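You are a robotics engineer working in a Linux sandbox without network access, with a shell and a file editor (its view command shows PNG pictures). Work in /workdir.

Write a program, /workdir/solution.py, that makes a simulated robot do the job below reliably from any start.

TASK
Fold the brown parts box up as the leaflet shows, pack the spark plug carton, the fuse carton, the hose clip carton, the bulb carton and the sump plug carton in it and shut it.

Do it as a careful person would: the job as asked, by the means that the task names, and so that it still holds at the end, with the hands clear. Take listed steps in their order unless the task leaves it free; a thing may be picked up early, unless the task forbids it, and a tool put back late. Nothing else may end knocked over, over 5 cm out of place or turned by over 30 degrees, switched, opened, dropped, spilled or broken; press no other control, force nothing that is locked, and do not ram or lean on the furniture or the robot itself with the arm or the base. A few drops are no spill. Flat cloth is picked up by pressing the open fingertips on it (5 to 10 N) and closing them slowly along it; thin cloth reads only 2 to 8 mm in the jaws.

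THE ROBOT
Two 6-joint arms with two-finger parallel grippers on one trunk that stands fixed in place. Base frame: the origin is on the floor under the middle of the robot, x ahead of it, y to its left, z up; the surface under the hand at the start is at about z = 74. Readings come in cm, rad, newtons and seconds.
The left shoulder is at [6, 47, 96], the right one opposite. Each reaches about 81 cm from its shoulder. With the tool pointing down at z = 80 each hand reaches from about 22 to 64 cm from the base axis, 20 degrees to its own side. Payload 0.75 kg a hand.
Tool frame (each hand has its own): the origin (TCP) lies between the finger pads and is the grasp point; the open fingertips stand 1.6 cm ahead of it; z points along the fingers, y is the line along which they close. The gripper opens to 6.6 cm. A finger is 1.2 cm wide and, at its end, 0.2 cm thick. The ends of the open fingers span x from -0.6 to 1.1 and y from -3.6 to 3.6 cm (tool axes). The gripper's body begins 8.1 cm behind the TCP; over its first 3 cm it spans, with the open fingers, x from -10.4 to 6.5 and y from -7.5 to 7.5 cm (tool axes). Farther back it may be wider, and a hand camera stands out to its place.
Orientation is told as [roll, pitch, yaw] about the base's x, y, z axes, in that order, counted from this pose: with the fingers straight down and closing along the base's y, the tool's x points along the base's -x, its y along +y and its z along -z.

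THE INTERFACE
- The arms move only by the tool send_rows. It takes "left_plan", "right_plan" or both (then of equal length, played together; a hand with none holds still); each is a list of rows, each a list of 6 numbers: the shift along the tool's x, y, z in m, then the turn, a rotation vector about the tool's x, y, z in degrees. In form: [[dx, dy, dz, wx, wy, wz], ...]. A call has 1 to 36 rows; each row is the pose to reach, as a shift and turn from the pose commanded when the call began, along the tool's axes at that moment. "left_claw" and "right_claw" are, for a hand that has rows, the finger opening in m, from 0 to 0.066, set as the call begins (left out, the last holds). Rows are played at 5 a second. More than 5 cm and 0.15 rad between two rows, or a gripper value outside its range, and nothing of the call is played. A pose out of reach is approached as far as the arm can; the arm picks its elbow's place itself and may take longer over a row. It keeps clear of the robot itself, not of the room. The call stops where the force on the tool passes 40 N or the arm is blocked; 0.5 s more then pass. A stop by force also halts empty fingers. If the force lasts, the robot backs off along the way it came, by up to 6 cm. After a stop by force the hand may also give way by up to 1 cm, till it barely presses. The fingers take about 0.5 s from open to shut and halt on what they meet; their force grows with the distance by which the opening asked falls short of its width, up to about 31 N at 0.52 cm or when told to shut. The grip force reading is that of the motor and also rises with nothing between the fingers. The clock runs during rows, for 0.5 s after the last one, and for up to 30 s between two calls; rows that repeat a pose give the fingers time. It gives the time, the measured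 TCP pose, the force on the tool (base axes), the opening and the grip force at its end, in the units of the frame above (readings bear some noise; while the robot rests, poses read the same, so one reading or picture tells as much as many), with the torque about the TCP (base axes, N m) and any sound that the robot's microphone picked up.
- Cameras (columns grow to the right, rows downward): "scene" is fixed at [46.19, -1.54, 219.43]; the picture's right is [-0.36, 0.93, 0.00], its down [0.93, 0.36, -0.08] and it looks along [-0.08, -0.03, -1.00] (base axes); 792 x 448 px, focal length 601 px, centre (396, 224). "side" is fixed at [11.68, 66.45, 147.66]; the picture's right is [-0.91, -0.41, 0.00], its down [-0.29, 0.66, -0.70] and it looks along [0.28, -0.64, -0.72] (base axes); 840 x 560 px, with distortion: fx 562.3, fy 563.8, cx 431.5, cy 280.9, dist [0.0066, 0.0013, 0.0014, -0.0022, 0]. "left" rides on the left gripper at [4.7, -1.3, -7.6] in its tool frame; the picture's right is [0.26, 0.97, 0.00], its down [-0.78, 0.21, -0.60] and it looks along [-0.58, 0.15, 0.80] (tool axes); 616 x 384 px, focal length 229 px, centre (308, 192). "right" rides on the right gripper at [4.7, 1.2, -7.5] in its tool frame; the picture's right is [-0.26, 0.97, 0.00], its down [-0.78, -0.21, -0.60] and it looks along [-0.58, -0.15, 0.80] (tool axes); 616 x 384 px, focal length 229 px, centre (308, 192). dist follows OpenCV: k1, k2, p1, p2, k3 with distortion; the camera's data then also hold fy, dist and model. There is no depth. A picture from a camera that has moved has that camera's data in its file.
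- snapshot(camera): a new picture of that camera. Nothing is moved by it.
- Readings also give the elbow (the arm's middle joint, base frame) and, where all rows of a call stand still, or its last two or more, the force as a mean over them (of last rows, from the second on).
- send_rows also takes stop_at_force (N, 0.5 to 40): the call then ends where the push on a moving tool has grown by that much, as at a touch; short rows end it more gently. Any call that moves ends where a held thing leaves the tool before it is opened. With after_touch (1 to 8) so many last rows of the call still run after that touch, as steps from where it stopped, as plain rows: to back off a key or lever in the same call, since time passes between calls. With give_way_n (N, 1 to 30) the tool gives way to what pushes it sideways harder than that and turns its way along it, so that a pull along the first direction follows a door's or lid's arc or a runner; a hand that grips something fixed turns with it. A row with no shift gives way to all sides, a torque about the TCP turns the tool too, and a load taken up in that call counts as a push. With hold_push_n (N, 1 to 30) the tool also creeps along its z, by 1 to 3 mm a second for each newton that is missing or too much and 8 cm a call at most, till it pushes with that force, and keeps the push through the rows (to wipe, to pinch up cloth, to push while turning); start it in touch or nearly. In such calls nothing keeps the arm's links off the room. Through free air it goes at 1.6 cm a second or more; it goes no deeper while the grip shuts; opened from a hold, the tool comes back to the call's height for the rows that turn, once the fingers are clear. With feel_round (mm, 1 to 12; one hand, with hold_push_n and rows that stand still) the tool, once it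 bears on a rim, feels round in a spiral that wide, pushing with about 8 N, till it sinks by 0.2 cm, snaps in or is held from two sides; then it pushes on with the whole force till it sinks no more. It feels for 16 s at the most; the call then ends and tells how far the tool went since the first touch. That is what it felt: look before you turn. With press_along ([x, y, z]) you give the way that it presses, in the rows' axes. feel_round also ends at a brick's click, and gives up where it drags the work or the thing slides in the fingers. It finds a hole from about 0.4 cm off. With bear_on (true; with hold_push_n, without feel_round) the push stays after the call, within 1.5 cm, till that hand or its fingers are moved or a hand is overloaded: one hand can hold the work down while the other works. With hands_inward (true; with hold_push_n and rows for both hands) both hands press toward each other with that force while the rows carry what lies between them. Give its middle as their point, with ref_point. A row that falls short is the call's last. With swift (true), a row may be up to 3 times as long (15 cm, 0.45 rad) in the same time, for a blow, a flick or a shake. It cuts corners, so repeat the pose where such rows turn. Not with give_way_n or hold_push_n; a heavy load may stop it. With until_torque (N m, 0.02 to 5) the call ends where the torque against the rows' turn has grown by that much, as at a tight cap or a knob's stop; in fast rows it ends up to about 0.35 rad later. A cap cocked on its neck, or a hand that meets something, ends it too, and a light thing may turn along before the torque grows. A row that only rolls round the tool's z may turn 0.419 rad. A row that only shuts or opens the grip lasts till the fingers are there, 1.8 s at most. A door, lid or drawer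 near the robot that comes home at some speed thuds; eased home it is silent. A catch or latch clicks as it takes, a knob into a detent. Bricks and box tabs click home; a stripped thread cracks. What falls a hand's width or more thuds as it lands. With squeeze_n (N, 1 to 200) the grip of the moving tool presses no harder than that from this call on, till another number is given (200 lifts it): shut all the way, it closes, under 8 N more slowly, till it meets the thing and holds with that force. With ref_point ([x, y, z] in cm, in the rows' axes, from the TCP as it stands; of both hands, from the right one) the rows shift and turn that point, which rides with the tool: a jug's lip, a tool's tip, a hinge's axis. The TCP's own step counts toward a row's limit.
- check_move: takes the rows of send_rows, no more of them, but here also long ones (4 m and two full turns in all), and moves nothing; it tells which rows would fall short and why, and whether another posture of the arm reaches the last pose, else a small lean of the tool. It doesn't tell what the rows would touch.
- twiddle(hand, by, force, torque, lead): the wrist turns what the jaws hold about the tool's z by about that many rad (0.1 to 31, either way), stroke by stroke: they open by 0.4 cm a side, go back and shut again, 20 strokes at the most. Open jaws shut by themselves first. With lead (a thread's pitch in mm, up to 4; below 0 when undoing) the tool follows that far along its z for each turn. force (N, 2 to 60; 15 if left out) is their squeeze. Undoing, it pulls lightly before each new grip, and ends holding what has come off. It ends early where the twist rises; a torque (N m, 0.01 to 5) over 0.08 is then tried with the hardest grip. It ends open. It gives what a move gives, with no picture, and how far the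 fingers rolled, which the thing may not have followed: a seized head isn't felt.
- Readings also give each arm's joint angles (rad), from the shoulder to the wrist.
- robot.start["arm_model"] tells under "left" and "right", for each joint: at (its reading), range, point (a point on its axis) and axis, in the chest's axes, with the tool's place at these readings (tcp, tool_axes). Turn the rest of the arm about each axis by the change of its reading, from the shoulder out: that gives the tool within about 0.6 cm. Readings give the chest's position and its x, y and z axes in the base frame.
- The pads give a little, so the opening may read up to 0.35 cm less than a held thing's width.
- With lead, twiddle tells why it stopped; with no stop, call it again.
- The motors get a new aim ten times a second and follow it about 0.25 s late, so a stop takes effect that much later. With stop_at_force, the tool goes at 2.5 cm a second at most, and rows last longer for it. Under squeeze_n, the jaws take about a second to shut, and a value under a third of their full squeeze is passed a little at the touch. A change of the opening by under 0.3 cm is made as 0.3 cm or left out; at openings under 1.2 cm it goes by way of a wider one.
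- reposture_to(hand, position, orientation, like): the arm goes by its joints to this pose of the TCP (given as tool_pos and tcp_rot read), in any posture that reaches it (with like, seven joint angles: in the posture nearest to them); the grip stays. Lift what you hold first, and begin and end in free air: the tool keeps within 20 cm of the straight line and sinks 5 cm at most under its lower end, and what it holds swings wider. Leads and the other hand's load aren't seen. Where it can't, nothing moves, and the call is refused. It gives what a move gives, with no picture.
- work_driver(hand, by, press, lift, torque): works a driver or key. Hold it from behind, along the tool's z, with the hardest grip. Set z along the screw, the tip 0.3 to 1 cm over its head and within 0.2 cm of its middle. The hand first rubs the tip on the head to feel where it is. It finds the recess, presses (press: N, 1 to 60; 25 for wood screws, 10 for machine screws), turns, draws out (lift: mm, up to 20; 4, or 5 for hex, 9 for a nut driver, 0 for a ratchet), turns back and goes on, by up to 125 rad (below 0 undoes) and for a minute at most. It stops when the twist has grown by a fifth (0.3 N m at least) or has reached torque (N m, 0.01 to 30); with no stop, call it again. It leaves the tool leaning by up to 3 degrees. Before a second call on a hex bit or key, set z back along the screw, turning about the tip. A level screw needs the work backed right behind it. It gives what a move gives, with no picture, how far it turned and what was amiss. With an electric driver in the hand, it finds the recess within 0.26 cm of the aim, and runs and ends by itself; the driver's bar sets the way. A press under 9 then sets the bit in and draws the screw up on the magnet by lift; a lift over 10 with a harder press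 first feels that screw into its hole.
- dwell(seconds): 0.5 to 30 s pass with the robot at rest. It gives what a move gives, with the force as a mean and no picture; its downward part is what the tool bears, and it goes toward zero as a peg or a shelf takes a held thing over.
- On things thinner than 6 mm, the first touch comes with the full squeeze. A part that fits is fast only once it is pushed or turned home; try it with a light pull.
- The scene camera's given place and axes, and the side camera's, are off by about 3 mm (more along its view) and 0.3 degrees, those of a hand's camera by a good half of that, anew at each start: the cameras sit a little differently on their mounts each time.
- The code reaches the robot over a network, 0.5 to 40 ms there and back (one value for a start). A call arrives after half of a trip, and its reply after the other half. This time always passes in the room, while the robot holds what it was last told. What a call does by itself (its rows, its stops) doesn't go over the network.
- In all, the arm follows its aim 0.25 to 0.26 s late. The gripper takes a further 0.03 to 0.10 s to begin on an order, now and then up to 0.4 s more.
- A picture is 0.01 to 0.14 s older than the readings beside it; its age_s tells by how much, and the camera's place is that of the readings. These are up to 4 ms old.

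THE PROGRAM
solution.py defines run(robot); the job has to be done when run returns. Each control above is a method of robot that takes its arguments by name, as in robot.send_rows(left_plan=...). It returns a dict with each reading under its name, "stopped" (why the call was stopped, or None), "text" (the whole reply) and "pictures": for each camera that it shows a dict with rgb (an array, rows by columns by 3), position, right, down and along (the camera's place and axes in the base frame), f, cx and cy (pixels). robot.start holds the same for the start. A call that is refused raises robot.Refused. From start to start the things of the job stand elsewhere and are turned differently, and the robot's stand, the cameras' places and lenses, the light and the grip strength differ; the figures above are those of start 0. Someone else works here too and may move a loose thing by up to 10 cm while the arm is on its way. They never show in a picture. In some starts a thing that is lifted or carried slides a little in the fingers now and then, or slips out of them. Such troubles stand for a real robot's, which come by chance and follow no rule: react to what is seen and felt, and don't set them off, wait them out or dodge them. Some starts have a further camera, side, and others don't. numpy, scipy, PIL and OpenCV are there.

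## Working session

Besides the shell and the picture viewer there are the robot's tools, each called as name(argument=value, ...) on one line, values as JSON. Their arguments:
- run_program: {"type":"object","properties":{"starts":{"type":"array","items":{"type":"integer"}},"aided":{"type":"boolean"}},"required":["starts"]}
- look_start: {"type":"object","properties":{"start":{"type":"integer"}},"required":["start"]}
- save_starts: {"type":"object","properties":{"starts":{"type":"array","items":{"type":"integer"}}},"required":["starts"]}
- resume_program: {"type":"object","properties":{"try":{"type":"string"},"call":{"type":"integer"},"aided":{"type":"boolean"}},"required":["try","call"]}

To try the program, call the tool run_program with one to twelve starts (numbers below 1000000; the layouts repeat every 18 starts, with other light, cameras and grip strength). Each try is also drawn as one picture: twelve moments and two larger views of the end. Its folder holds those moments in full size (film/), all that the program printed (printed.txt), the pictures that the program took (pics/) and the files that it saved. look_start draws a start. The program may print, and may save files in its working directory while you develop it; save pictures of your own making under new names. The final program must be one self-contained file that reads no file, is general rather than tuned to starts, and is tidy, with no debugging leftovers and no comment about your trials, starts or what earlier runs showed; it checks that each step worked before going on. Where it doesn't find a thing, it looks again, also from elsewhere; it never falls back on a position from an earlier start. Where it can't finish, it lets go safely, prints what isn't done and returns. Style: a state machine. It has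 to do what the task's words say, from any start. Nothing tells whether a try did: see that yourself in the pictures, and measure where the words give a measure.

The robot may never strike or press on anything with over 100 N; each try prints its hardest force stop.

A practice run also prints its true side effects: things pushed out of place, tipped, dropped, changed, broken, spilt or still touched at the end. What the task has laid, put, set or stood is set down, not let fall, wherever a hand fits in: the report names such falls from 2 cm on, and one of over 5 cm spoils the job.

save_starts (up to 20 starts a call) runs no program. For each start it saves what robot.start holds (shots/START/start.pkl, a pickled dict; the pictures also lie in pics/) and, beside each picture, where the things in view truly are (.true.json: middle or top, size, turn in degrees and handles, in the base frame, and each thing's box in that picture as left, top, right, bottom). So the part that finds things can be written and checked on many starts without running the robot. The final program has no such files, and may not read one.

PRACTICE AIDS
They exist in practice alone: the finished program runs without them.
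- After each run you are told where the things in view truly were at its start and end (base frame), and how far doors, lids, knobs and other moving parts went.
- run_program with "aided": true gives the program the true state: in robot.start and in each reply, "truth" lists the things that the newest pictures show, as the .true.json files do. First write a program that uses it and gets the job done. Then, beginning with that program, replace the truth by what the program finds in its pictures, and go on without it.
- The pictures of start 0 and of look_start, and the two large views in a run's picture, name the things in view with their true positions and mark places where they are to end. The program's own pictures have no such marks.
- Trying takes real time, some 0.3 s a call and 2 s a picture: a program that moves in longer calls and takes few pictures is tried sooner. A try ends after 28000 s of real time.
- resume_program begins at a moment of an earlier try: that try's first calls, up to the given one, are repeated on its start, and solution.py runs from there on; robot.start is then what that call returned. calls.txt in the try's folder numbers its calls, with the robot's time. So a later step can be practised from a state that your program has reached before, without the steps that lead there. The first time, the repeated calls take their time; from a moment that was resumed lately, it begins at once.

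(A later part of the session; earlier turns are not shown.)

run_program(starts=[37,38,39,40,41,44,45,46,49,51,53,54], aided=true)

```text
start 37: the program ran to its end; ended at 1127 s after 711 calls; force stops 0; side effects: none; picture: runs/077_start37/film.png
truly, at the start (base frame, cm): brown parts box middle [36.6, 5.7, 74.1], turned 161.0 degrees; spark plug carton middle [25.6, 29.8, 75.1], turned -7.0 degrees; brown parts box inside top [36.6, 5.5, 74.3], turned 161.0 degrees; fuse carton middle [59.8, 26.0, 75.0], turned 2.0 degrees; hose clip carton middle [41.5, 34.2, 75.2], turned -71.0 degrees; bulb carton middle [38.1, -35.9, 75.1], turned 110.0 degrees; sump plug carton middle [46.0, -34.4, 75.1], turned -59.0 degrees; brown parts box left lid wing middle [41.0, -17.0, 74.1], turned to 0.0 degrees (shut 90.0, open 0.0); brown parts box left back ear middle [45.4, -8.0, 74.1], turned to 0.0 degrees (shut 90.0, open 0.0); brown parts box lid middle [30.1, -12.8, 74.1], turned to -0.0 degrees (shut 90.0, open 0.0); brown parts box inner wall middle [41.9, 20.8, 74.1], turned to -0.0 degrees (shut 90.0, open 0.0); brown parts box back wall middle [33.3, -3.8, 74.1], turned to -0.0 degrees (shut 90.0, open 0.0); brown parts box wall top middle [41.0, 18.0, 74.1], turned to -0.0 degrees (shut 90.0, open 0.0); brown parts box lid flap middle [27.1, -21.4, 74.1], turned to 0.0 degrees (shut 90.0, open 0.0); brown parts box front wall middle [40.0, 15.2, 74.1], turned to -0.0 degrees (shut 90.0, open 0.0); brown parts box left side middle [48.7, 1.4, 74.1], turned to 0.0 degrees (shut 90.0, open 0.0)
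truly, at the end (base frame, cm): brown parts box middle [35.6, 1.9, 74.1], turned -179.0 degrees; spark plug carton middle [39.0, 4.5, 75.4], turned -179.0 degrees; brown parts box inside top [35.6, 1.7, 74.3], turned -179.0 degrees; fuse carton middle [30.4, 4.3, 75.3], turned 2.0 degrees; hose clip carton middle [35.6, -1.1, 75.5], turned -88.0 degrees; bulb carton middle [40.1, -1.1, 75.4], turned 92.0 degrees; sump plug carton middle [30.5, -0.9, 75.4], turned 92.0 degrees; amber lens middle [37.8, 76.2, 75.9], turned -90.0 degrees; clear lens middle [37.8, 85.9, 75.9], turned -90.0 degrees; chrome bezel middle [48.8, 84.6, 76.0], turned -90.0 degrees; red lens middle [37.8, 95.6, 75.9], turned -90.0 degrees
truly, parts that move: brown parts box left lid wing turns from 90 (shut) to 0 (open) degrees: 0 at the start, 0 to 163.4 on the way, 97.1 at the end; brown parts box left back ear turns from 90 (shut) to 0 (open) degrees: 0 at the start, -66.9 to 156.5 on the way, 93.6 at the end; brown parts box lid turns from 90 (shut) to 0 (open) degrees: -0 at the start, -0.2 to 94.2 on the way, 94.2 at the end; brown parts box inner wall turns from 90 (shut) to 0 (open) degrees: -0 at the start, -0 to 139.8 on the way, 88.2 at the end; brown parts box back wall turns from 90 (shut) to 0 (open) degrees: -0 at the start, -1.5 to 90.6 on the way, 88.2 at the end; brown parts box wall top turns from 90 (shut) to 0 (open) degrees: -0 at the start, -0.3 to 94.3 on the way, 91.1 at the end; brown parts box lid flap turns from 90 (shut) to 0 (open) degrees: 0 at the start, 0 to 126.4 on the way, 85.5 at the end; brown parts box front wall turns from 90 (shut) to 0 (open) degrees: -0 at the start, -0 to 90.6 on the way, 89.5 at the end

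start 38: the program ran to its end; ended at 1040 s after 629 calls; force stops 0; side effects: none; picture: runs/077_start38/film.png
truly, at the start (base frame, cm): brown parts box middle [41.0, 2.0, 74.1], turned 172.0 degrees; spark plug carton middle [27.0, 41.8, 75.1], turned 19.0 degrees; brown parts box inside top [40.9, 1.8, 74.3], turned 172.0 degrees; fuse carton middle [42.8, 44.6, 75.0], turned 35.0 degrees; hose clip carton middle [54.2, 31.7, 75.2], turned 151.0 degrees; bulb carton middle [44.2, -41.0, 75.1], turned -85.0 degrees; sump plug carton middle [33.6, -35.9, 75.1], turned 161.0 degrees; brown parts box back wall middle [39.5, -8.0, 74.1], turned to -0.0 degrees (shut 90.0, open 0.0); brown parts box right back ear middle [26.9, -6.1, 74.1], turned to 0.0 degrees (shut 90.0, open 0.0); brown parts box lid middle [38.2, -17.5, 74.1], turned to -0.0 degrees (shut 90.0, open 0.0); brown parts box right lid wing middle [26.5, -16.1, 74.1], turned to 0.0 degrees (shut 90.0, open 0.0); brown parts box right side middle [28.3, 3.8, 74.1], turned to 0.0 degrees (shut 90.0, open 0.0); brown parts box inner wall middle [43.3, 17.8, 74.1], turned to -0.0 degrees (shut 90.0, open 0.0); brown parts box wall top middle [42.9, 14.9, 74.1], turned to -0.0 degrees (shut 90.0, open 0.0); brown parts box front wall middle [42.4, 11.9, 74.1], turned to -0.0 degrees (shut 90.0, open 0.0); brown parts box left back ear middle [52.2, -9.8, 74.1], turned to 0.0 degrees (shut 90.0, open 0.0)
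truly, at the end (base frame, cm): brown parts box middle [35.8, 2.3, 74.1], turned -179.0 degrees; brown parts box inside top [35.8, 2.1, 74.3], turned -179.0 degrees; fuse carton middle [30.9, 4.7, 75.3], turned 1.0 degrees; hose clip carton middle [35.7, -0.8, 75.5], turned 90.0 degrees; bulb carton middle [40.4, -0.9, 75.4], turned -88.0 degrees; sump plug carton middle [30.7, -0.6, 75.4], turned -88.0 degrees; amber lens middle [37.8, 76.2, 75.9], turned -90.0 degrees; clear lens middle [37.8, 85.9, 75.9], turned -90.0 degrees; chrome bezel middle [48.8, 84.6, 76.0], turned -90.0 degrees; red lens middle [37.8, 95.6, 75.9], turned -90.0 degrees
truly, parts that move: brown parts box back wall turns from 90 (shut) to 0 (open) degrees: -0 at the start, -2.4 to 90.6 on the way, 87.9 at the end; brown parts box right back ear turns from 90 (shut) to 0 (open) degrees: 0 at the start, -61.1 to 167.2 on the way, 99 at the end; brown parts box lid turns from 90 (shut) to 0 (open) degrees: -0 at the start, -0.2 to 94.7 on the way, 94.6 at the end; brown parts box right lid wing turns from 90 (shut) to 0 (open) degrees: 0 at the start, 0 to 156.8 on the way, 93 at the end; brown parts box right side turns from 90 (shut) to 0 (open) degrees: 0 at the start, 0 to 155.6 on the way, 90.6 at the end; brown parts box inner wall turns from 90 (shut) to 0 (open) degrees: -0 at the start, -0.1 to 140.9 on the way, 87.9 at the end; brown parts box wall top turns from 90 (shut) to 0 (open) degrees: -0 at the start, -0.4 to 94.9 on the way, 91.4 at the end; brown parts box front wall turns from 90 (shut) to 0 (open) degrees: -0 at the start, -0 to 90.5 on the way, 89.5 at the end

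start 39: the program ran to its end; ended at 1134 s after 702 calls; force stops 0; side effects: none; picture: runs/077_start39/film.png
truly, at the start (base frame, cm): brown parts box middle [38.7, 0.5, 74.1], turned 162.0 degrees; spark plug carton middle [49.2, 24.2, 75.1], turned -124.0 degrees; brown parts box inside top [38.7, 0.4, 74.3], turned 162.0 degrees; fuse carton middle [40.1, 28.9, 75.0], turned -97.0 degrees; hose clip carton middle [33.0, 26.3, 75.2], turned -98.0 degrees; bulb carton middle [30.3, -42.7, 75.1], turned -70.0 degrees; sump plug carton middle [49.6, -41.0, 75.1], turned -22.0 degrees; brown parts box back wall middle [35.6, -9.0, 74.1], turned to -0.0 degrees (shut 90.0, open 0.0); brown parts box lid middle [32.6, -18.1, 74.1], turned to -0.0 degrees (shut 90.0, open 0.0); brown parts box right lid wing middle [21.4, -14.7, 74.1], turned to 0.0 degrees (shut 90.0, open 0.0); brown parts box right back ear middle [23.4, -4.9, 74.1], turned to 0.0 degrees (shut 90.0, open 0.0); brown parts box left lid wing middle [43.6, -22.1, 74.1], turned to 0.0 degrees (shut 90.0, open 0.0); brown parts box left back ear middle [47.7, -13.0, 74.1], turned to 0.0 degrees (shut 90.0, open 0.0); brown parts box lid flap middle [29.7, -26.7, 74.1], turned to 0.0 degrees (shut 90.0, open 0.0); brown parts box right side middle [26.6, 4.6, 74.1], turned to 0.0 degrees (shut 90.0, open 0.0); brown parts box right front ear middle [29.7, 14.1, 74.1], turned to -0.0 degrees (shut 90.0, open 0.0)
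truly, at the end (base frame, cm): brown parts box middle [35.7, 2.6, 74.1], turned -179.0 degrees; spark plug carton middle [39.6, 5.3, 75.4], turned -180.0 degrees; brown parts box inside top [35.7, 2.4, 74.3], turned -179.0 degrees; fuse carton middle [31.0, 5.2, 75.3], turned 1.0 degrees; hose clip carton middle [35.5, -0.4, 75.5], turned -90.0 degrees; bulb carton middle [40.0, 0.0, 75.4], turned 91.0 degrees; sump plug carton middle [30.7, 0.0, 75.4], turned 91.0 degrees; amber lens middle [37.8, 71.2, 75.9], turned -90.0 degrees; clear lens middle [37.8, 80.9, 75.9], turned -90.0 degrees; red lens middle [37.8, 90.6, 75.9], turned -90.0 degrees; chrome bezel middle [48.8, 79.6, 76.0], turned -90.0 degrees; bezel rest middle [48.8, 79.6, 74.8], turned -90.0 degrees
truly, parts that move: brown parts box back wall turns from 90 (shut) to 0 (open) degrees: -0 at the start, -0.4 to 90.7 on the way, 88 at the end; brown parts box lid turns from 90 (shut) to 0 (open) degrees: -0 at the start, -0.2 to 93.9 on the way, 93.9 at the end; brown parts box right lid wing turns from 90 (shut) to 0 (open) degrees: 0 at the start, 0 to 155.5 on the way, 92.3 at the end; brown parts box right back ear turns from 90 (shut) to 0 (open) degrees: 0 at the start, -62.6 to 163.2 on the way, 96.7 at the end; brown parts box left lid wing turns from 90 (shut) to 0 (open) degrees: 0 at the start, 0 to 160.4 on the way, 95.1 at the end; brown parts box left back ear turns from 90 (shut) to 0 (open) degrees: 0 at the start, -38.2 to 164.1 on the way, 97.2 at the end; brown parts box lid flap turns from 90 (shut) to 0 (open) degrees: 0 at the start, 0 to 133.7 on the way, 85.9 at the end; brown parts box right side turns from 90 (shut) to 0 (open) degrees: 0 at the start, 0 to 156 on the way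, 90.1 at the end

start 40: the program ran to its end; ended at 1074 s after 661 calls; force stops 0; side effects: none; picture: runs/077_start40/film.png
truly, at the start (base frame, cm): brown parts box middle [35.8, 2.8, 74.1], turned 173.0 degrees; spark plug carton middle [38.2, 27.9, 75.1], turned 137.0 degrees; brown parts box inside top [35.8, 2.7, 74.3], turned 173.0 degrees; fuse carton middle [26.9, 43.8, 75.0], turned -16.0 degrees; hose clip carton middle [61.6, 23.2, 75.2], turned -3.0 degrees; bulb carton middle [24.4, -45.3, 75.1], turned -106.0 degrees; sump plug carton middle [42.6, -40.3, 75.1], turned -117.0 degrees; brown parts box lid middle [33.3, -16.6, 74.1], turned to 0.0 degrees (shut 90.0, open 0.0); brown parts box left lid wing middle [44.8, -18.5, 74.1], turned to 0.0 degrees (shut 90.0, open 0.0); brown parts box lid flap middle [32.1, -25.7, 74.1], turned to 0.0 degrees (shut 90.0, open 0.0); brown parts box back wall middle [34.5, -7.2, 74.1], turned to -0.0 degrees (shut 90.0, open 0.0); brown parts box left back ear middle [47.2, -8.7, 74.1], turned to 0.0 degrees (shut 90.0, open 0.0); brown parts box front wall middle [37.1, 12.8, 74.1], turned to -0.0 degrees (shut 90.0, open 0.0); brown parts box wall top middle [37.5, 15.8, 74.1], turned to -0.0 degrees (shut 90.0, open 0.0); brown parts box right lid wing middle [21.6, -15.4, 74.1], turned to 0.0 degrees (shut 90.0, open 0.0); brown parts box inner wall middle [37.9, 18.7, 74.1], turned to -0.0 degrees (shut 90.0, open 0.0)
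truly, at the end (base frame, cm): brown parts box middle [35.3, 1.7, 74.1], turned -179.0 degrees; spark plug carton middle [38.9, 4.8, 75.4], turned -179.0 degrees; brown parts box inside top [35.3, 1.6, 74.3], turned -179.0 degrees; fuse carton middle [30.2, 4.3, 75.3], turned 1.0 degrees; hose clip carton middle [35.5, -1.1, 75.5], turned -90.0 degrees; bulb carton middle [40.0, -1.5, 75.4], turned -89.0 degrees; sump plug carton middle [30.3, -1.0, 75.4], turned -88.0 degrees; amber lens middle [37.8, 76.2, 75.9], turned -90.0 degrees; clear lens middle [37.8, 85.9, 75.9], turned -90.0 degrees; chrome bezel middle [48.8, 84.6, 76.0], turned -90.0 degrees
truly, parts that move: brown parts box lid turns from 90 (shut) to 0 (open) degrees: 0 at the start, -0.2 to 94 on the way, 93.3 at the end; brown parts box left lid wing turns from 90 (shut) to 0 (open) degrees: 0 at the start, 0 to 165.1 on the way, 97.8 at the end; brown parts box lid flap turns from 90 (shut) to 0 (open) degrees: 0 at the start, 0 to 132.1 on the way, 86.5 at the end; brown parts box back wall turns from 90 (shut) to 0 (open) degrees: -0 at the start, -1.9 to 90.6 on the way, 89.5 at the end; brown parts box left back ear turns from 90 (shut) to 0 (open) degrees: 0 at the start, -71.2 to 157.3 on the way, 93.9 at the end; brown parts box front wall turns from 90 (shut) to 0 (open) degrees: -0 at the start, -0 to 90.5 on the way, 89.5 at the end; brown parts box wall top turns from 90 (shut) to 0 (open) degrees: -0 at the start, -0.3 to 90.3 on the way, 87.5 at the end; brown parts box right lid wing turns from 90 (shut) to 0 (open) degrees: 0 at the start, 0 to 157.6 on the way, 93.5 at the end

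start 41: the program ran to its end; ended at 1110 s after 687 calls; force stops 0; side effects: none; picture: runs/077_start41/film.png
truly, at the start (base frame, cm): brown parts box middle [39.3, 6.6, 74.1], turned -175.0 degrees; spark plug carton middle [40.0, 37.6, 75.1], turned 147.0 degrees; brown parts box inside top [39.3, 6.5, 74.3], turned -175.0 degrees; fuse carton middle [55.1, 26.3, 75.0], turned 48.0 degrees; hose clip carton middle [64.6, 38.0, 75.2], turned 20.0 degrees; bulb carton middle [40.2, -46.6, 75.1], turned 89.0 degrees; sump plug carton middle [41.6, -30.3, 75.1], turned 137.0 degrees; brown parts box lid middle [41.1, -12.9, 74.1], turned to -0.0 degrees (shut 90.0, open 0.0); brown parts box back wall middle [40.2, -3.4, 74.1], turned to -0.0 degrees (shut 90.0, open 0.0); brown parts box lid flap middle [42.0, -22.0, 74.1], turned to 0.0 degrees (shut 90.0, open 0.0); brown parts box right lid wing middle [29.5, -14.3, 74.1], turned to 0.0 degrees (shut 90.0, open 0.0); brown parts box left lid wing middle [52.8, -12.1, 74.1], turned to 0.0 degrees (shut 90.0, open 0.0); brown parts box right back ear middle [27.5, -4.5, 74.1], turned to 0.0 degrees (shut 90.0, open 0.0); brown parts box left back ear middle [53.0, -2.1, 74.1], turned to 0.0 degrees (shut 90.0, open 0.0); brown parts box right side middle [26.5, 5.4, 74.1], turned to 0.0 degrees (shut 90.0, open 0.0); brown parts box inner wall middle [37.8, 22.6, 74.1], turned to -0.0 degrees (shut 90.0, open 0.0)
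truly, at the end (base frame, cm): brown parts box middle [36.0, 2.3, 74.1], turned -179.0 degrees; spark plug carton middle [39.6, 5.5, 75.4], turned -178.0 degrees; brown parts box inside top [36.0, 2.2, 74.3], turned -179.0 degrees; fuse carton middle [31.1, 4.8, 75.3], turned 2.0 degrees; hose clip carton middle [35.9, -0.7, 75.5], turned -88.0 degrees; bulb carton middle [40.4, -0.5, 75.4], turned 92.0 degrees; sump plug carton middle [30.9, -0.4, 75.4], turned -88.0 degrees; amber lens middle [37.8, 81.2, 75.9], turned -90.0 degrees; clear lens middle [37.8, 90.9, 75.9], turned -90.0 degrees
truly, parts that move: brown parts box lid turns from 90 (shut) to 0 (open) degrees: -0 at the start, -0.2 to 93.4 on the way, 92.5 at the end; brown parts box back wall turns from 90 (shut) to 0 (open) degrees: -0 at the start, -0.8 to 90.6 on the way, 90.2 at the end; brown parts box lid flap turns from 90 (shut) to 0 (open) degrees: 0 at the start, 0 to 127.9 on the way, 87.3 at the end; brown parts box right lid wing turns from 90 (shut) to 0 (open) degrees: 0 at the start, 0 to 156.3 on the way, 92.8 at the end; brown parts box left lid wing turns from 90 (shut) to 0 (open) degrees: 0 at the start, 0 to 160.9 on the way, 95.3 at the end; brown parts box right back ear turns from 90 (shut) to 0 (open) degrees: 0 at the start, -58.6 to 163.4 on the way, 96.7 at the end; brown parts box left back ear turns from 90 (shut) to 0 (open) degrees: 0 at the start, -68.7 to 158.8 on the way, 94.7 at the end; brown parts box right side turns from 90 (shut) to 0 (open) degrees: 0 at the start, 0 to 154.8 on the way, 90.2 at the end

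start 44: the program ran to its end; ended at 1053 s after 639 calls; force stops 0; side effects: none; picture: runs/077_start44/film.png
truly, at the start (base frame, cm): brown parts box middle [38.9, 14.3, 74.1], turned 171.0 degrees; spark plug carton middle [32.0, 49.0, 75.1], turned 36.0 degrees; brown parts box inside top [38.9, 14.2, 74.3], turned 171.0 degrees; fuse carton middle [56.1, 45.9, 75.0], turned 164.0 degrees; hose clip carton middle [43.1, 39.2, 75.2], turned -160.0 degrees; bulb carton middle [38.5, -49.3, 75.1], turned 134.0 degrees; sump plug carton middle [50.5, -32.3, 75.1], turned -40.0 degrees; brown parts box inner wall middle [41.5, 30.1, 74.1], turned to -0.0 degrees (shut 90.0, open 0.0); brown parts box wall top middle [41.0, 27.2, 74.1], turned to -0.0 degrees (shut 90.0, open 0.0); brown parts box front wall middle [40.5, 24.3, 74.1], turned to -0.0 degrees (shut 90.0, open 0.0); brown parts box left front ear middle [53.1, 22.1, 74.1], turned to -0.0 degrees (shut 90.0, open 0.0); brown parts box right front ear middle [27.9, 26.3, 74.1], turned to -0.0 degrees (shut 90.0, open 0.0); brown parts box right lid wing middle [24.1, -3.5, 74.1], turned to 0.0 degrees (shut 90.0, open 0.0); brown parts box lid middle [35.7, -5.1, 74.1], turned to 0.0 degrees (shut 90.0, open 0.0); brown parts box left side middle [51.5, 12.2, 74.1], turned to 0.0 degrees (shut 90.0, open 0.0); brown parts box right back ear middle [24.6, 6.5, 74.1], turned to 0.0 degrees (shut 90.0, open 0.0)
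truly, at the end (base frame, cm): brown parts box middle [35.9, 1.8, 74.1], turned -179.0 degrees; spark plug carton middle [39.9, 4.7, 75.4], turned 1.0 degrees; brown parts box inside top [35.9, 1.6, 74.3], turned -179.0 degrees; fuse carton middle [31.5, 4.4, 75.3], turned -180.0 degrees; hose clip carton middle [35.8, -1.0, 75.5], turned 88.0 degrees; bulb carton middle [40.5, -0.6, 75.4], turned -89.0 degrees; sump plug carton middle [30.8, -0.7, 75.4], turned 91.0 degrees; amber lens middle [32.8, 81.2, 75.9], turned -90.0 degrees; clear lens middle [32.8, 90.9, 75.9], turned -90.0 degrees; chrome bezel middle [43.8, 89.6, 76.0], turned -90.0 degrees
truly, parts that move: brown parts box inner wall turns from 90 (shut) to 0 (open) degrees: -0 at the start, -0 to 140.2 on the way, 87.6 at the end; brown parts box wall top turns from 90 (shut) to 0 (open) degrees: -0 at the start, -0.3 to 94.4 on the way, 91.6 at the end; brown parts box front wall turns from 90 (shut) to 0 (open) degrees: -0 at the start, -0 to 90.5 on the way, 89.5 at the end; brown parts box left front ear turns from 90 (shut) to 0 (open) degrees: -0 at the start, -68.4 to 150.1 on the way, 89.6 at the end; brown parts box right front ear turns from 90 (shut) to 0 (open) degrees: -0 at the start, -59.5 to 150.2 on the way, 89.6 at the end; brown parts box right lid wing turns from 90 (shut) to 0 (open) degrees: 0 at the start, 0 to 153.2 on the way, 90.8 at the end; brown parts box lid turns from 90 (shut) to 0 (open) degrees: 0 at the start, -0.2 to 93.1 on the way, 92.8 at the end; brown parts box left side turns from 90 (shut) to 0 (open) degrees: 0 at the start, 0 to 158 on the way, 90.1 at the end

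start 45: the program ran to its end; ended at 1078 s after 660 calls; force stops 0; side effects: none; picture: runs/077_start45/film.png
truly, at the start (base frame, cm): brown parts box middle [43.3, 3.7, 74.1], turned 171.0 degrees; spark plug carton middle [26.3, 44.3, 75.1], turned 0.0 degrees; brown parts box inside top [43.3, 3.6, 74.3], turned 171.0 degrees; fuse carton middle [36.9, 43.5, 75.0], turned 117.0 degrees; hose clip carton middle [42.2, 33.8, 75.2], turned 141.0 degrees; bulb carton middle [50.1, -31.8, 75.1], turned 116.0 degrees; sump plug carton middle [65.7, -33.5, 75.1], turned 178.0 degrees; brown parts box inner wall middle [45.7, 19.6, 74.1], turned to -0.0 degrees (shut 90.0, open 0.0); brown parts box wall top middle [45.3, 16.6, 74.1], turned to -0.0 degrees (shut 90.0, open 0.0); brown parts box front wall middle [44.8, 13.7, 74.1], turned to -0.0 degrees (shut 90.0, open 0.0); brown parts box right front ear middle [32.1, 15.5, 74.1], turned to -0.0 degrees (shut 90.0, open 0.0); brown parts box right back ear middle [29.2, -4.3, 74.1], turned to 0.0 degrees (shut 90.0, open 0.0); brown parts box right lid wing middle [28.8, -14.3, 74.1], turned to 0.0 degrees (shut 90.0, open 0.0); brown parts box left front ear middle [57.5, 11.7, 74.1], turned to -0.0 degrees (shut 90.0, open 0.0); brown parts box right side middle [30.6, 5.6, 74.1], turned to 0.0 degrees (shut 90.0, open 0.0); brown parts box back wall middle [41.8, -6.2, 74.1], turned to -0.0 degrees (shut 90.0, open 0.0)
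truly, at the end (base frame, cm): brown parts box middle [36.0, 2.1, 74.1], turned -179.0 degrees; spark plug carton middle [39.7, 4.9, 75.4], turned 2.0 degrees; fuse carton middle [31.2, 4.6, 75.3], turned -178.0 degrees; hose clip carton middle [36.6, -0.8, 75.5], turned 95.0 degrees; bulb carton middle [40.8, -0.8, 75.4], turned -89.0 degrees; sump plug carton middle [31.2, -0.6, 75.4], turned -88.0 degrees; amber lens middle [37.8, 76.2, 75.9], turned -90.0 degrees; clear lens middle [37.8, 85.9, 75.9], turned -90.0 degrees; chrome bezel middle [48.8, 84.6, 76.0], turned -90.0 degrees; red lens middle [37.8, 95.6, 75.9], turned -90.0 degrees; bezel rest middle [48.8, 84.6, 74.8], turned -90.0 degrees
truly, parts that move: brown parts box inner wall turns from 90 (shut) to 0 (open) degrees: -0 at the start, -0.1 to 140.5 on the way, 88 at the end; brown parts box wall top turns from 90 (shut) to 0 (open) degrees: -0 at the start, -0.4 to 94.3 on the way, 91.3 at the end; brown parts box front wall turns from 90 (shut) to 0 (open) degrees: -0 at the start, -0 to 90.5 on the way, 89.5 at the end; brown parts box right front ear turns from 90 (shut) to 0 (open) degrees: -0 at the start, -58.3 to 150.7 on the way, 89.6 at the end; brown parts box right back ear turns from 90 (shut) to 0 (open) degrees: 0 at the start, -58.3 to 166.2 on the way, 98.4 at the end; brown parts box right lid wing turns from 90 (shut) to 0 (open) degrees: 0 at the start, 0 to 157.6 on the way, 93.6 at the end; brown parts box left front ear turns from 90 (shut) to 0 (open) degrees: -0 at the start, -70.5 to 150.6 on the way, 89.6 at the end; brown parts box right side turns from 90 (shut) to 0 (open) degrees: 0 at the start, 0 to 154.7 on the way, 90.2 at the end

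start 46: the program ran to its end; ended at 1058 s after 640 calls; force stops 0; side effects: none; picture: runs/077_start46/film.png
truly, at the start (base frame, cm): brown parts box middle [42.6, 4.8, 74.1], turned -174.0 degrees; spark plug carton middle [31.6, 30.9, 75.1], turned 39.0 degrees; brown parts box inside top [42.6, 4.7, 74.3], turned -174.0 degrees; fuse carton middle [64.3, 34.3, 75.0], turned 89.0 degrees; hose clip carton middle [35.3, 41.6, 75.2], turned 37.0 degrees; bulb carton middle [25.8, -39.1, 75.1], turned -57.0 degrees; sump plug carton middle [53.7, -40.7, 75.1], turned 44.0 degrees; brown parts box right back ear middle [30.9, -6.5, 74.1], turned to 0.0 degrees (shut 90.0, open 0.0); brown parts box right front ear middle [28.8, 13.4, 74.1], turned to -0.0 degrees (shut 90.0, open 0.0); brown parts box right side middle [29.9, 3.5, 74.1], turned to 0.0 degrees (shut 90.0, open 0.0); brown parts box right lid wing middle [33.1, -16.2, 74.1], turned to 0.0 degrees (shut 90.0, open 0.0); brown parts box wall top middle [41.2, 17.8, 74.1], turned to -0.0 degrees (shut 90.0, open 0.0); brown parts box inner wall middle [40.9, 20.8, 74.1], turned to -0.0 degrees (shut 90.0, open 0.0); brown parts box front wall middle [41.5, 14.9, 74.1], turned to -0.0 degrees (shut 90.0, open 0.0); brown parts box back wall middle [43.7, -5.2, 74.1], turned to -0.0 degrees (shut 90.0, open 0.0); brown parts box lid middle [44.7, -14.7, 74.1], turned to -0.0 degrees (shut 90.0, open 0.0)
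truly, at the end (base frame, cm): brown parts box middle [35.8, 2.4, 74.1], turned -178.0 degrees; spark plug carton middle [39.5, 5.3, 75.4], turned 2.0 degrees; brown parts box inside top [35.8, 2.2, 74.3], turned -178.0 degrees; fuse carton middle [31.5, 4.8, 76.4], turned 2.0 degrees; hose clip carton middle [36.1, -0.5, 75.5], turned -88.0 degrees; bulb carton middle [41.1, 0.1, 75.4], turned -88.0 degrees; sump plug carton middle [31.0, -0.7, 75.4], turned 92.0 degrees; amber lens middle [37.8, 76.2, 75.9], turned -90.0 degrees; clear lens middle [37.8, 85.9, 75.9], turned -90.0 degrees; chrome bezel middle [48.8, 84.6, 76.0], turned -90.0 degrees; bezel rest middle [48.8, 84.6, 74.8], turned -90.0 degrees
truly, parts that move: brown parts box right back ear turns from 90 (shut) to 0 (open) degrees: 0 at the start, -62.5 to 166 on the way, 98.3 at the end; brown parts box right front ear turns from 90 (shut) to 0 (open) degrees: -0 at the start, -60.4 to 150.6 on the way, 89.6 at the end; brown parts box right side turns from 90 (shut) to 0 (open) degrees: 0 at the start, 0 to 156 on the way, 90.5 at the end; brown parts box right lid wing turns from 90 (shut) to 0 (open) degrees: 0 at the start, 0 to 155.9 on the way, 92.4 at the end; brown parts box wall top turns from 90 (shut) to 0 (open) degrees: -0 at the start, -0.4 to 94.9 on the way, 91.6 at the end; brown parts box inner wall turns from 90 (shut) to 0 (open) degrees: -0 at the start, -0.1 to 140 on the way, 87.6 at the end; brown parts box front wall turns from 90 (shut) to 0 (open) degrees: -0 at the start, -0.1 to 90.6 on the way, 89.5 at the end; brown parts box back wall turns from 90 (shut) to 0 (open) degrees: -0 at the start, -0.8 to 90.7 on the way, 90.5 at the end

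start 49: the program ran to its end; ended at 1142 s after 720 calls; force stops 0; side effects: none; picture: runs/077_start49/film.png
truly, at the start (base frame, cm): brown parts box middle [41.0, -6.7, 74.1], turned 158.0 degrees; spark plug carton middle [63.8, 8.3, 75.1], turned -98.0 degrees; brown parts box inside top [41.0, -6.9, 74.3], turned 158.0 degrees; fuse carton middle [45.0, 23.2, 75.0], turned 165.0 degrees; hose clip carton middle [21.8, 28.9, 75.2], turned -90.0 degrees; bulb carton middle [42.5, -44.6, 75.1], turned 72.0 degrees; sump plug carton middle [25.9, -45.2, 75.1], turned -138.0 degrees; brown parts box lid middle [33.7, -24.9, 74.1], turned to -0.0 degrees (shut 90.0, open 0.0); brown parts box left lid wing middle [44.5, -29.6, 74.1], turned to 0.0 degrees (shut 90.0, open 0.0); brown parts box back wall middle [37.3, -16.1, 74.1], turned to -0.0 degrees (shut 90.0, open 0.0); brown parts box lid flap middle [30.4, -33.4, 74.1], turned to 0.0 degrees (shut 90.0, open 0.0); brown parts box left back ear middle [49.2, -20.8, 74.1], turned to 0.0 degrees (shut 90.0, open 0.0); brown parts box right lid wing middle [22.8, -20.9, 74.1], turned to 0.0 degrees (shut 90.0, open 0.0); brown parts box right front ear middle [32.9, 7.3, 74.1], turned to -0.0 degrees (shut 90.0, open 0.0); brown parts box right side middle [29.1, -2.0, 74.1], turned to 0.0 degrees (shut 90.0, open 0.0); brown parts box right back ear middle [25.4, -11.3, 74.1], turned to 0.0 degrees (shut 90.0, open 0.0)
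truly, at the end (base frame, cm): brown parts box middle [36.0, 2.3, 74.1], turned -178.0 degrees; spark plug carton middle [40.0, 5.3, 75.4], turned 1.0 degrees; brown parts box inside top [36.0, 2.1, 74.3], turned -178.0 degrees; fuse carton middle [31.4, 4.9, 75.3], turned -178.0 degrees; hose clip carton middle [36.2, -0.3, 75.5], turned -89.0 degrees; bulb carton middle [41.1, -0.3, 75.4], turned 92.0 degrees; sump plug carton middle [31.1, -0.3, 75.4], turned -88.0 degrees; amber lens middle [37.8, 66.2, 75.9], turned -90.0 degrees; clear lens middle [37.8, 75.9, 75.9], turned -90.0 degrees; red lens middle [37.8, 85.6, 75.9], turned -90.0 degrees; chrome bezel middle [48.8, 74.6, 76.0], turned -90.0 degrees; bezel rest middle [48.8, 74.6, 74.8], turned -90.0 degrees
truly, parts that move: brown parts box lid turns from 90 (shut) to 0 (open) degrees: -0 at the start, -0.2 to 93.7 on the way, 93.7 at the end; brown parts box left lid wing turns from 90 (shut) to 0 (open) degrees: 0 at the start, 0 to 164.9 on the way, 97.9 at the end; brown parts box back wall turns from 90 (shut) to 0 (open) degrees: -0 at the start, -2.5 to 90.7 on the way, 87.1 at the end; brown parts box lid flap turns from 90 (shut) to 0 (open) degrees: 0 at the start, 0 to 127.3 on the way, 86.1 at the end; brown parts box left back ear turns from 90 (shut) to 0 (open) degrees: 0 at the start, -41.4 to 162 on the way, 96.4 at the end; brown parts box right lid wing turns from 90 (shut) to 0 (open) degrees: 0 at the start, 0 to 159.1 on the way, 94.5 at the end; brown parts box right front ear turns from 90 (shut) to 0 (open) degrees: -0 at the start, -59.5 to 151 on the way, 89.6 at the end; brown parts box right side turns from 90 (shut) to 0 (open) degrees: 0 at the start, 0 to 155.8 on the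 way, 90.2 at the end

start 51: the program ran to its end; ended at 1125 s after 693 calls; force stops 0; side effects: none; picture: runs/077_start51/film.png
truly, at the start (base frame, cm): brown parts box middle [44.2, 5.6, 74.1], turned 171.0 degrees; spark plug carton middle [38.7, 34.1, 75.1], turned -120.0 degrees; brown parts box inside top [44.2, 5.4, 74.3], turned 171.0 degrees; fuse carton middle [25.4, 27.9, 75.0], turned 162.0 degrees; hose clip carton middle [45.3, 48.1, 75.2], turned 133.0 degrees; bulb carton middle [25.6, -28.0, 75.1], turned 14.0 degrees; sump plug carton middle [58.5, -28.8, 75.1], turned 2.0 degrees; brown parts box right back ear middle [30.0, -2.3, 74.1], turned to 0.0 degrees (shut 90.0, open 0.0); brown parts box right lid wing middle [29.5, -12.2, 74.1], turned to 0.0 degrees (shut 90.0, open 0.0); brown parts box right front ear middle [33.2, 17.5, 74.1], turned to -0.0 degrees (shut 90.0, open 0.0); brown parts box right side middle [31.6, 7.6, 74.1], turned to 0.0 degrees (shut 90.0, open 0.0); brown parts box inner wall middle [46.8, 21.4, 74.1], turned to -0.0 degrees (shut 90.0, open 0.0); brown parts box back wall middle [42.6, -4.3, 74.1], turned to -0.0 degrees (shut 90.0, open 0.0); brown parts box wall top middle [46.3, 18.5, 74.1], turned to -0.0 degrees (shut 90.0, open 0.0); brown parts box front wall middle [45.8, 15.6, 74.1], turned to -0.0 degrees (shut 90.0, open 0.0); brown parts box lid middle [41.1, -13.8, 74.1], turned to 0.0 degrees (shut 90.0, open 0.0)
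truly, at the end (base frame, cm): brown parts box middle [35.3, 1.8, 74.1], turned -179.0 degrees; spark plug carton middle [39.1, 4.5, 75.4], turned -180.0 degrees; brown parts box inside top [35.3, 1.7, 74.3], turned -179.0 degrees; fuse carton middle [30.3, 4.2, 75.3], turned 1.0 degrees; hose clip carton middle [35.3, -0.8, 75.5], turned 91.0 degrees; bulb carton middle [40.3, -0.7, 75.4], turned -89.0 degrees; sump plug carton middle [30.2, -0.8, 75.4], turned 91.0 degrees; amber lens middle [37.8, 76.2, 75.9], turned -90.0 degrees; clear lens middle [37.8, 85.9, 75.9], turned -90.0 degrees
truly, parts that move: brown parts box right back ear turns from 90 (shut) to 0 (open) degrees: 0 at the start, -56.7 to 168.7 on the way, 99.8 at the end; brown parts box right lid wing turns from 90 (shut) to 0 (open) degrees: 0 at the start, 0 to 153.5 on the way, 91 at the end; brown parts box right front ear turns from 90 (shut) to 0 (open) degrees: -0 at the start, -56.7 to 150.6 on the way, 89.6 at the end; brown parts box right side turns from 90 (shut) to 0 (open) degrees: 0 at the start, 0 to 154.3 on the way, 90.4 at the end; brown parts box inner wall turns from 90 (shut) to 0 (open) degrees: -0 at the start, -0 to 140.7 on the way, 89.9 at the end; brown parts box back wall turns from 90 (shut) to 0 (open) degrees: -0 at the start, -1.9 to 90.6 on the way, 87.9 at the end; brown parts box wall top turns from 90 (shut) to 0 (open) degrees: -0 at the start, -0.3 to 92.2 on the way, 89.4 at the end; brown parts box front wall turns from 90 (shut) to 0 (open) degrees: -0 at the start, -0 to 90.6 on the way, 89.5 at the end

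start 53: the program ran to its end; ended at 1062 s after 648 calls; force stops 0; side effects: none; picture: runs/077_start53/film.png
truly, at the start (base frame, cm): brown parts box middle [40.2, -10.6, 74.1], turned -15.0 degrees; spark plug carton middle [26.4, 24.5, 75.1], turned -52.0 degrees; brown parts box inside top [40.2, -10.5, 74.3], turned -15.0 degrees; fuse carton middle [37.0, 37.9, 75.0], turned -91.0 degrees; hose clip carton middle [50.4, 33.4, 75.2], turned 43.0 degrees; bulb carton middle [24.9, -32.1, 75.1], turned 50.0 degrees; sump plug carton middle [47.7, -42.2, 75.1], turned 120.0 degrees; brown parts box left back ear middle [30.5, 2.4, 74.1], turned to 0.0 degrees (shut 90.0, open 0.0); brown parts box left lid wing middle [34.2, 11.7, 74.1], turned to 0.0 degrees (shut 90.0, open 0.0); brown parts box left front ear middle [25.2, -16.8, 74.1], turned to -0.0 degrees (shut 90.0, open 0.0); brown parts box front wall middle [37.5, -20.3, 74.1], turned to -0.0 degrees (shut 90.0, open 0.0); brown parts box wall top middle [36.7, -23.2, 74.1], turned to -0.0 degrees (shut 90.0, open 0.0); brown parts box left side middle [27.8, -7.2, 74.1], turned to 0.0 degrees (shut 90.0, open 0.0); brown parts box inner wall middle [35.9, -26.0, 74.1], turned to -0.0 degrees (shut 90.0, open 0.0); brown parts box lid middle [45.4, 8.3, 74.1], turned to 0.0 degrees (shut 90.0, open 0.0); brown parts box back wall middle [42.9, -0.9, 74.1], turned to -0.0 degrees (shut 90.0, open 0.0)
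truly, at the end (base frame, cm): brown parts box middle [35.6, -2.4, 74.1], turned -1.0 degrees; spark plug carton middle [38.9, -4.2, 75.4], turned -1.0 degrees; brown parts box inside top [35.6, -2.2, 74.3], turned -1.0 degrees; fuse carton middle [30.7, -4.8, 75.3], turned -1.0 degrees; hose clip carton middle [35.8, 1.3, 75.5], turned -91.0 degrees; bulb carton middle [40.7, 0.6, 75.4], turned -92.0 degrees; sump plug carton middle [30.7, 0.4, 75.4], turned -91.0 degrees; amber lens middle [37.8, 66.2, 75.9], turned -90.0 degrees; clear lens middle [37.8, 75.9, 75.9], turned -90.0 degrees; red lens middle [37.8, 85.6, 75.9], turned -90.0 degrees; chrome bezel middle [48.8, 74.6, 76.0], turned -90.0 degrees; bezel rest middle [48.8, 74.6, 74.8], turned -90.0 degrees
truly, parts that move: brown parts box left back ear turns from 90 (shut) to 0 (open) degrees: 0 at the start, -52.2 to 166 on the way, 98.3 at the end; brown parts box left lid wing turns from 90 (shut) to 0 (open) degrees: 0 at the start, 0 to 156.8 on the way, 92.9 at the end; brown parts box left front ear turns from 90 (shut) to 0 (open) degrees: -0 at the start, -52.3 to 150.9 on the way, 89.6 at the end; brown parts box front wall turns from 90 (shut) to 0 (open) degrees: -0 at the start, -0 to 90.6 on the way, 89.5 at the end; brown parts box wall top turns from 90 (shut) to 0 (open) degrees: -0 at the start, -0.4 to 95 on the way, 92 at the end; brown parts box left side turns from 90 (shut) to 0 (open) degrees: 0 at the start, 0 to 153 on the way, 90.2 at the end; brown parts box inner wall turns from 90 (shut) to 0 (open) degrees: -0 at the start, -0.1 to 140 on the way, 87.2 at the end; brown parts box lid turns from 90 (shut) to 0 (open) degrees: 0 at the start, -0.2 to 94.1 on the way, 94.1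 at the end

start 54: the program ran to its end; ended at 1121 s after 691 calls; force stops 0; side effects: none; picture: runs/077_start54/film.png
truly, at the start (base frame, cm): brown parts box middle [35.1, 8.7, 74.1], turned -168.0 degrees; spark plug carton middle [30.4, 39.1, 75.1], turned -17.0 degrees; brown parts box inside top [35.2, 8.5, 74.3], turned -168.0 degrees; fuse carton middle [55.8, 24.0, 75.0], turned 50.0 degrees; hose clip carton middle [42.0, 37.2, 75.2], turned 148.0 degrees; bulb carton middle [53.6, -29.9, 75.1], turned -71.0 degrees; sump plug carton middle [38.5, -46.0, 75.1], turned -159.0 degrees; brown parts box lid middle [39.2, -10.5, 74.1], turned to -0.0 degrees (shut 90.0, open 0.0); brown parts box right lid wing middle [27.8, -13.3, 74.1], turned to 0.0 degrees (shut 90.0, open 0.0); brown parts box back wall middle [37.2, -1.2, 74.1], turned to -0.0 degrees (shut 90.0, open 0.0); brown parts box right back ear middle [24.7, -3.8, 74.1], turned to 0.0 degrees (shut 90.0, open 0.0); brown parts box lid flap middle [41.1, -19.4, 74.1], turned to 0.0 degrees (shut 90.0, open 0.0); brown parts box left lid wing middle [50.7, -8.4, 74.1], turned to 0.0 degrees (shut 90.0, open 0.0); brown parts box right side middle [22.6, 6.0, 74.1], turned to 0.0 degrees (shut 90.0, open 0.0); brown parts box left back ear middle [49.7, 1.6, 74.1], turned to 0.0 degrees (shut 90.0, open 0.0); brown parts box front wall middle [33.0, 18.5, 74.1], turned to -0.0 degrees (shut 90.0, open 0.0)
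truly, at the end (base frame, cm): brown parts box middle [35.6, 1.8, 74.1], turned -178.0 degrees; spark plug carton middle [39.2, 4.6, 75.4], turned -178.0 degrees; brown parts box inside top [35.6, 1.7, 74.3], turned -178.0 degrees; fuse carton middle [30.5, 4.4, 75.3], turned 2.0 degrees; hose clip carton middle [35.7, -1.1, 75.5], turned 92.0 degrees; bulb carton middle [40.5, -0.6, 75.4], turned -88.0 degrees; sump plug carton middle [30.7, -0.6, 75.4], turned -88.0 degrees; amber lens middle [37.8, 76.2, 75.9], turned -90.0 degrees; chrome bezel middle [48.8, 84.6, 76.0], turned -90.0 degrees
truly, parts that move: brown parts box lid turns from 90 (shut) to 0 (open) degrees: -0 at the start, -0.2 to 94.3 on the way, 94.3 at the end; brown parts box right lid wing turns from 90 (shut) to 0 (open) degrees: 0 at the start, 0 to 156.6 on the way, 93 at the end; brown parts box back wall turns from 90 (shut) to 0 (open) degrees: -0 at the start, -0.8 to 90.5 on the way, 88 at the end; brown parts box right back ear turns from 90 (shut) to 0 (open) degrees: 0 at the start, -50.8 to 167 on the way, 99 at the end; brown parts box lid flap turns from 90 (shut) to 0 (open) degrees: 0 at the start, 0 to 128.8 on the way, 85.5 at the end; brown parts box left lid wing turns from 90 (shut) to 0 (open) degrees: 0 at the start, 0 to 155.7 on the way, 92.1 at the end; brown parts box right side turns from 90 (shut) to 0 (open) degrees: 0 at the start, 0 to 152.6 on the way, 90.1 at the end; brown parts box left back ear turns from 90 (shut) to 0 (open) degrees: 0 at the start, -72.7 to 154.2 on the way, 91.6 at the end
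```

```bash
cd /workdir/runs; for d in 077_*; do echo "== $d pries: $(awk '/start_panel/{if(n!="")printf "%s ",c; n=1; c=0} /ground/{c++} END{print c}' $d/out.txt) clicks: $(grep -c click $d/out.txt) $(tail -2 $d/out.txt | head -1)"; grep -h "Could not\|Not done\|force on\|blocked\|Error\|thud" $d/out.txt | cut -c1-170; done; grep -n "fuse" 077_start46/out.txt | cut -c1-200; cd ../dev; grep -n -A22 "pack_carton\['fuse" ../runs/077_start46/out.txt | cut -c1-170
```

```text
== 077_start37 pries: 1 1 1 1 1 1 clicks: 1 The box is folded, packed and shut.
== 077_start38 pries: 1 1 1 1 1 1 clicks: 1 The box is folded, packed and shut.
== 077_start39 pries: 1 1 1 1 1 1 clicks: 1 The box is folded, packed and shut.
== 077_start40 pries: 2 1 1 1 1 1 clicks: 1 The box is folded, packed and shut.
== 077_start41 pries: 1 1 1 1 1 2 clicks: 1 The box is folded, packed and shut.
== 077_start44 pries: 1 1 1 1 1 1 clicks: 1 The box is folded, packed and shut.
== 077_start45 pries: 1 1 1 1 1 1 clicks: 1 The box is folded, packed and shut.
== 077_start46 pries: 1 1 1 1 1 1 clicks: 1 The box is folded, packed and shut.
== 077_start49 pries: 1 1 1 1 1 1 clicks: 1 The box is folded, packed and shut.
== 077_start51 pries: 1 1 1 1 1 1 clicks: 1 The box is folded, packed and shut.
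   !! call 552 heard: thud
Could not pack the cartons: stopped in row 10 (left hand): the held thing left the tool; the commanded pose is now the measured one
== 077_start53 pries: 1 1 1 1 1 1 clicks: 1 The box is folded, packed and shut.
== 077_start54 pries: 1 1 1 1 1 1 clicks: 1 The box is folded, packed and shut.
6:       fuse [63.93 34.13 75.  ] [7.  2.8 2. ] err [-0.37 -0.17  0.  ] 5 tilt 0
101:  pack_carton['fuse'] @504 t=846
102:    transfer['fuse'] @504 t=846
103:      spot@507 moved 0.5 fuse [64.03 33.67 75.  ] [7.  2.8 2. ] err [-0.27 -0.63  0.  ] 0 tilt 0
104:      set_down['fuse'] @516 t=865
105:      spot@525 moved 0.4 fuse [30.58  4.54 75.3 ] [7.  2.8 2. ] err [-0.92 -0.56 -1.1 ] -1 tilt 20
101:  pack_carton['fuse'] @504 t=846
102-    transfer['fuse'] @504 t=846
103-      spot@507 moved 0.5 fuse [64.03 33.67 75.  ] [7.  2.8 2. ] err [-0.27 -0.63  0.  ] 0 tilt 0
104-      set_down['fuse'] @516 t=865
105-      spot@525 moved 0.4 fuse [30.58  4.54 75.3 ] [7.  2.8 2. ] err [-0.92 -0.56 -1.1 ] -1 tilt 20
106-      look@527 box [35.32  2.56] 182.4 err [-0.38 -0.24] -0.6 lid=0(13.3) far front ear=83(89.6)
107-  pack_carton['hose clip'] @527 t=874
108-    transfer['hose clip'] @527 t=874
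109-      spot@530 moved 0.1 hose clip [34.15 41.96 75.2 ] [6.5 3.4 2.4] err [-0.35 -0.34  0.  ] 0 tilt 0
110-      set_down['hose clip'] @539 t=894
111-      spot@552 moved 0.0 hose clip [35.58 -0.58 75.5 ] [6.5 3.4 2.4] err [-0.42 -0.48  0.  ] -1 tilt 0
112-      look@554 box [35.4   2.42] 182.3 err [-0.3  -0.38] -0.7 far front ear=83(89.6)
113-  pack_carton['bulb'] @554 t=908
114-    transfer['bulb'] @554 t=908
115-      spot@559 moved 0.3 bulb [ 25.48 -39.55  75.1 ] [6.  3.4 2.2] err [-0.32 -0.45  0.  ] -1 tilt 0
116-      set_down['bulb'] @565 t=935
117-      spot@578 moved 0.2 bulb [40.7   0.26 75.4 ] [6.  3.4 2.2] err [-0.3  -0.34  0.  ] 0 tilt 0
118-      look@580 box [35.45  2.45] 182.3 err [-0.25 -0.35] -0.7 far front ear=82(89.6)
119-  pack_carton['sump plug'] @580 t=948
120-    transfer['sump plug'] @580 t=948
121-      spot@584 moved 0.2 sump plug [ 53.34 -41.13  75.1 ] [5.5 4.  2.2] err [-0.36 -0.43  0.  ] -1 tilt 0
122-      set_down['sump plug'] @592 t=971
123-      spot@604 moved 0.4 sump plug [30.73 -0.81 75.4 ] [5.5 4.  2.2] err [-0.17 -0.51  0.  ] -0 tilt 0
```

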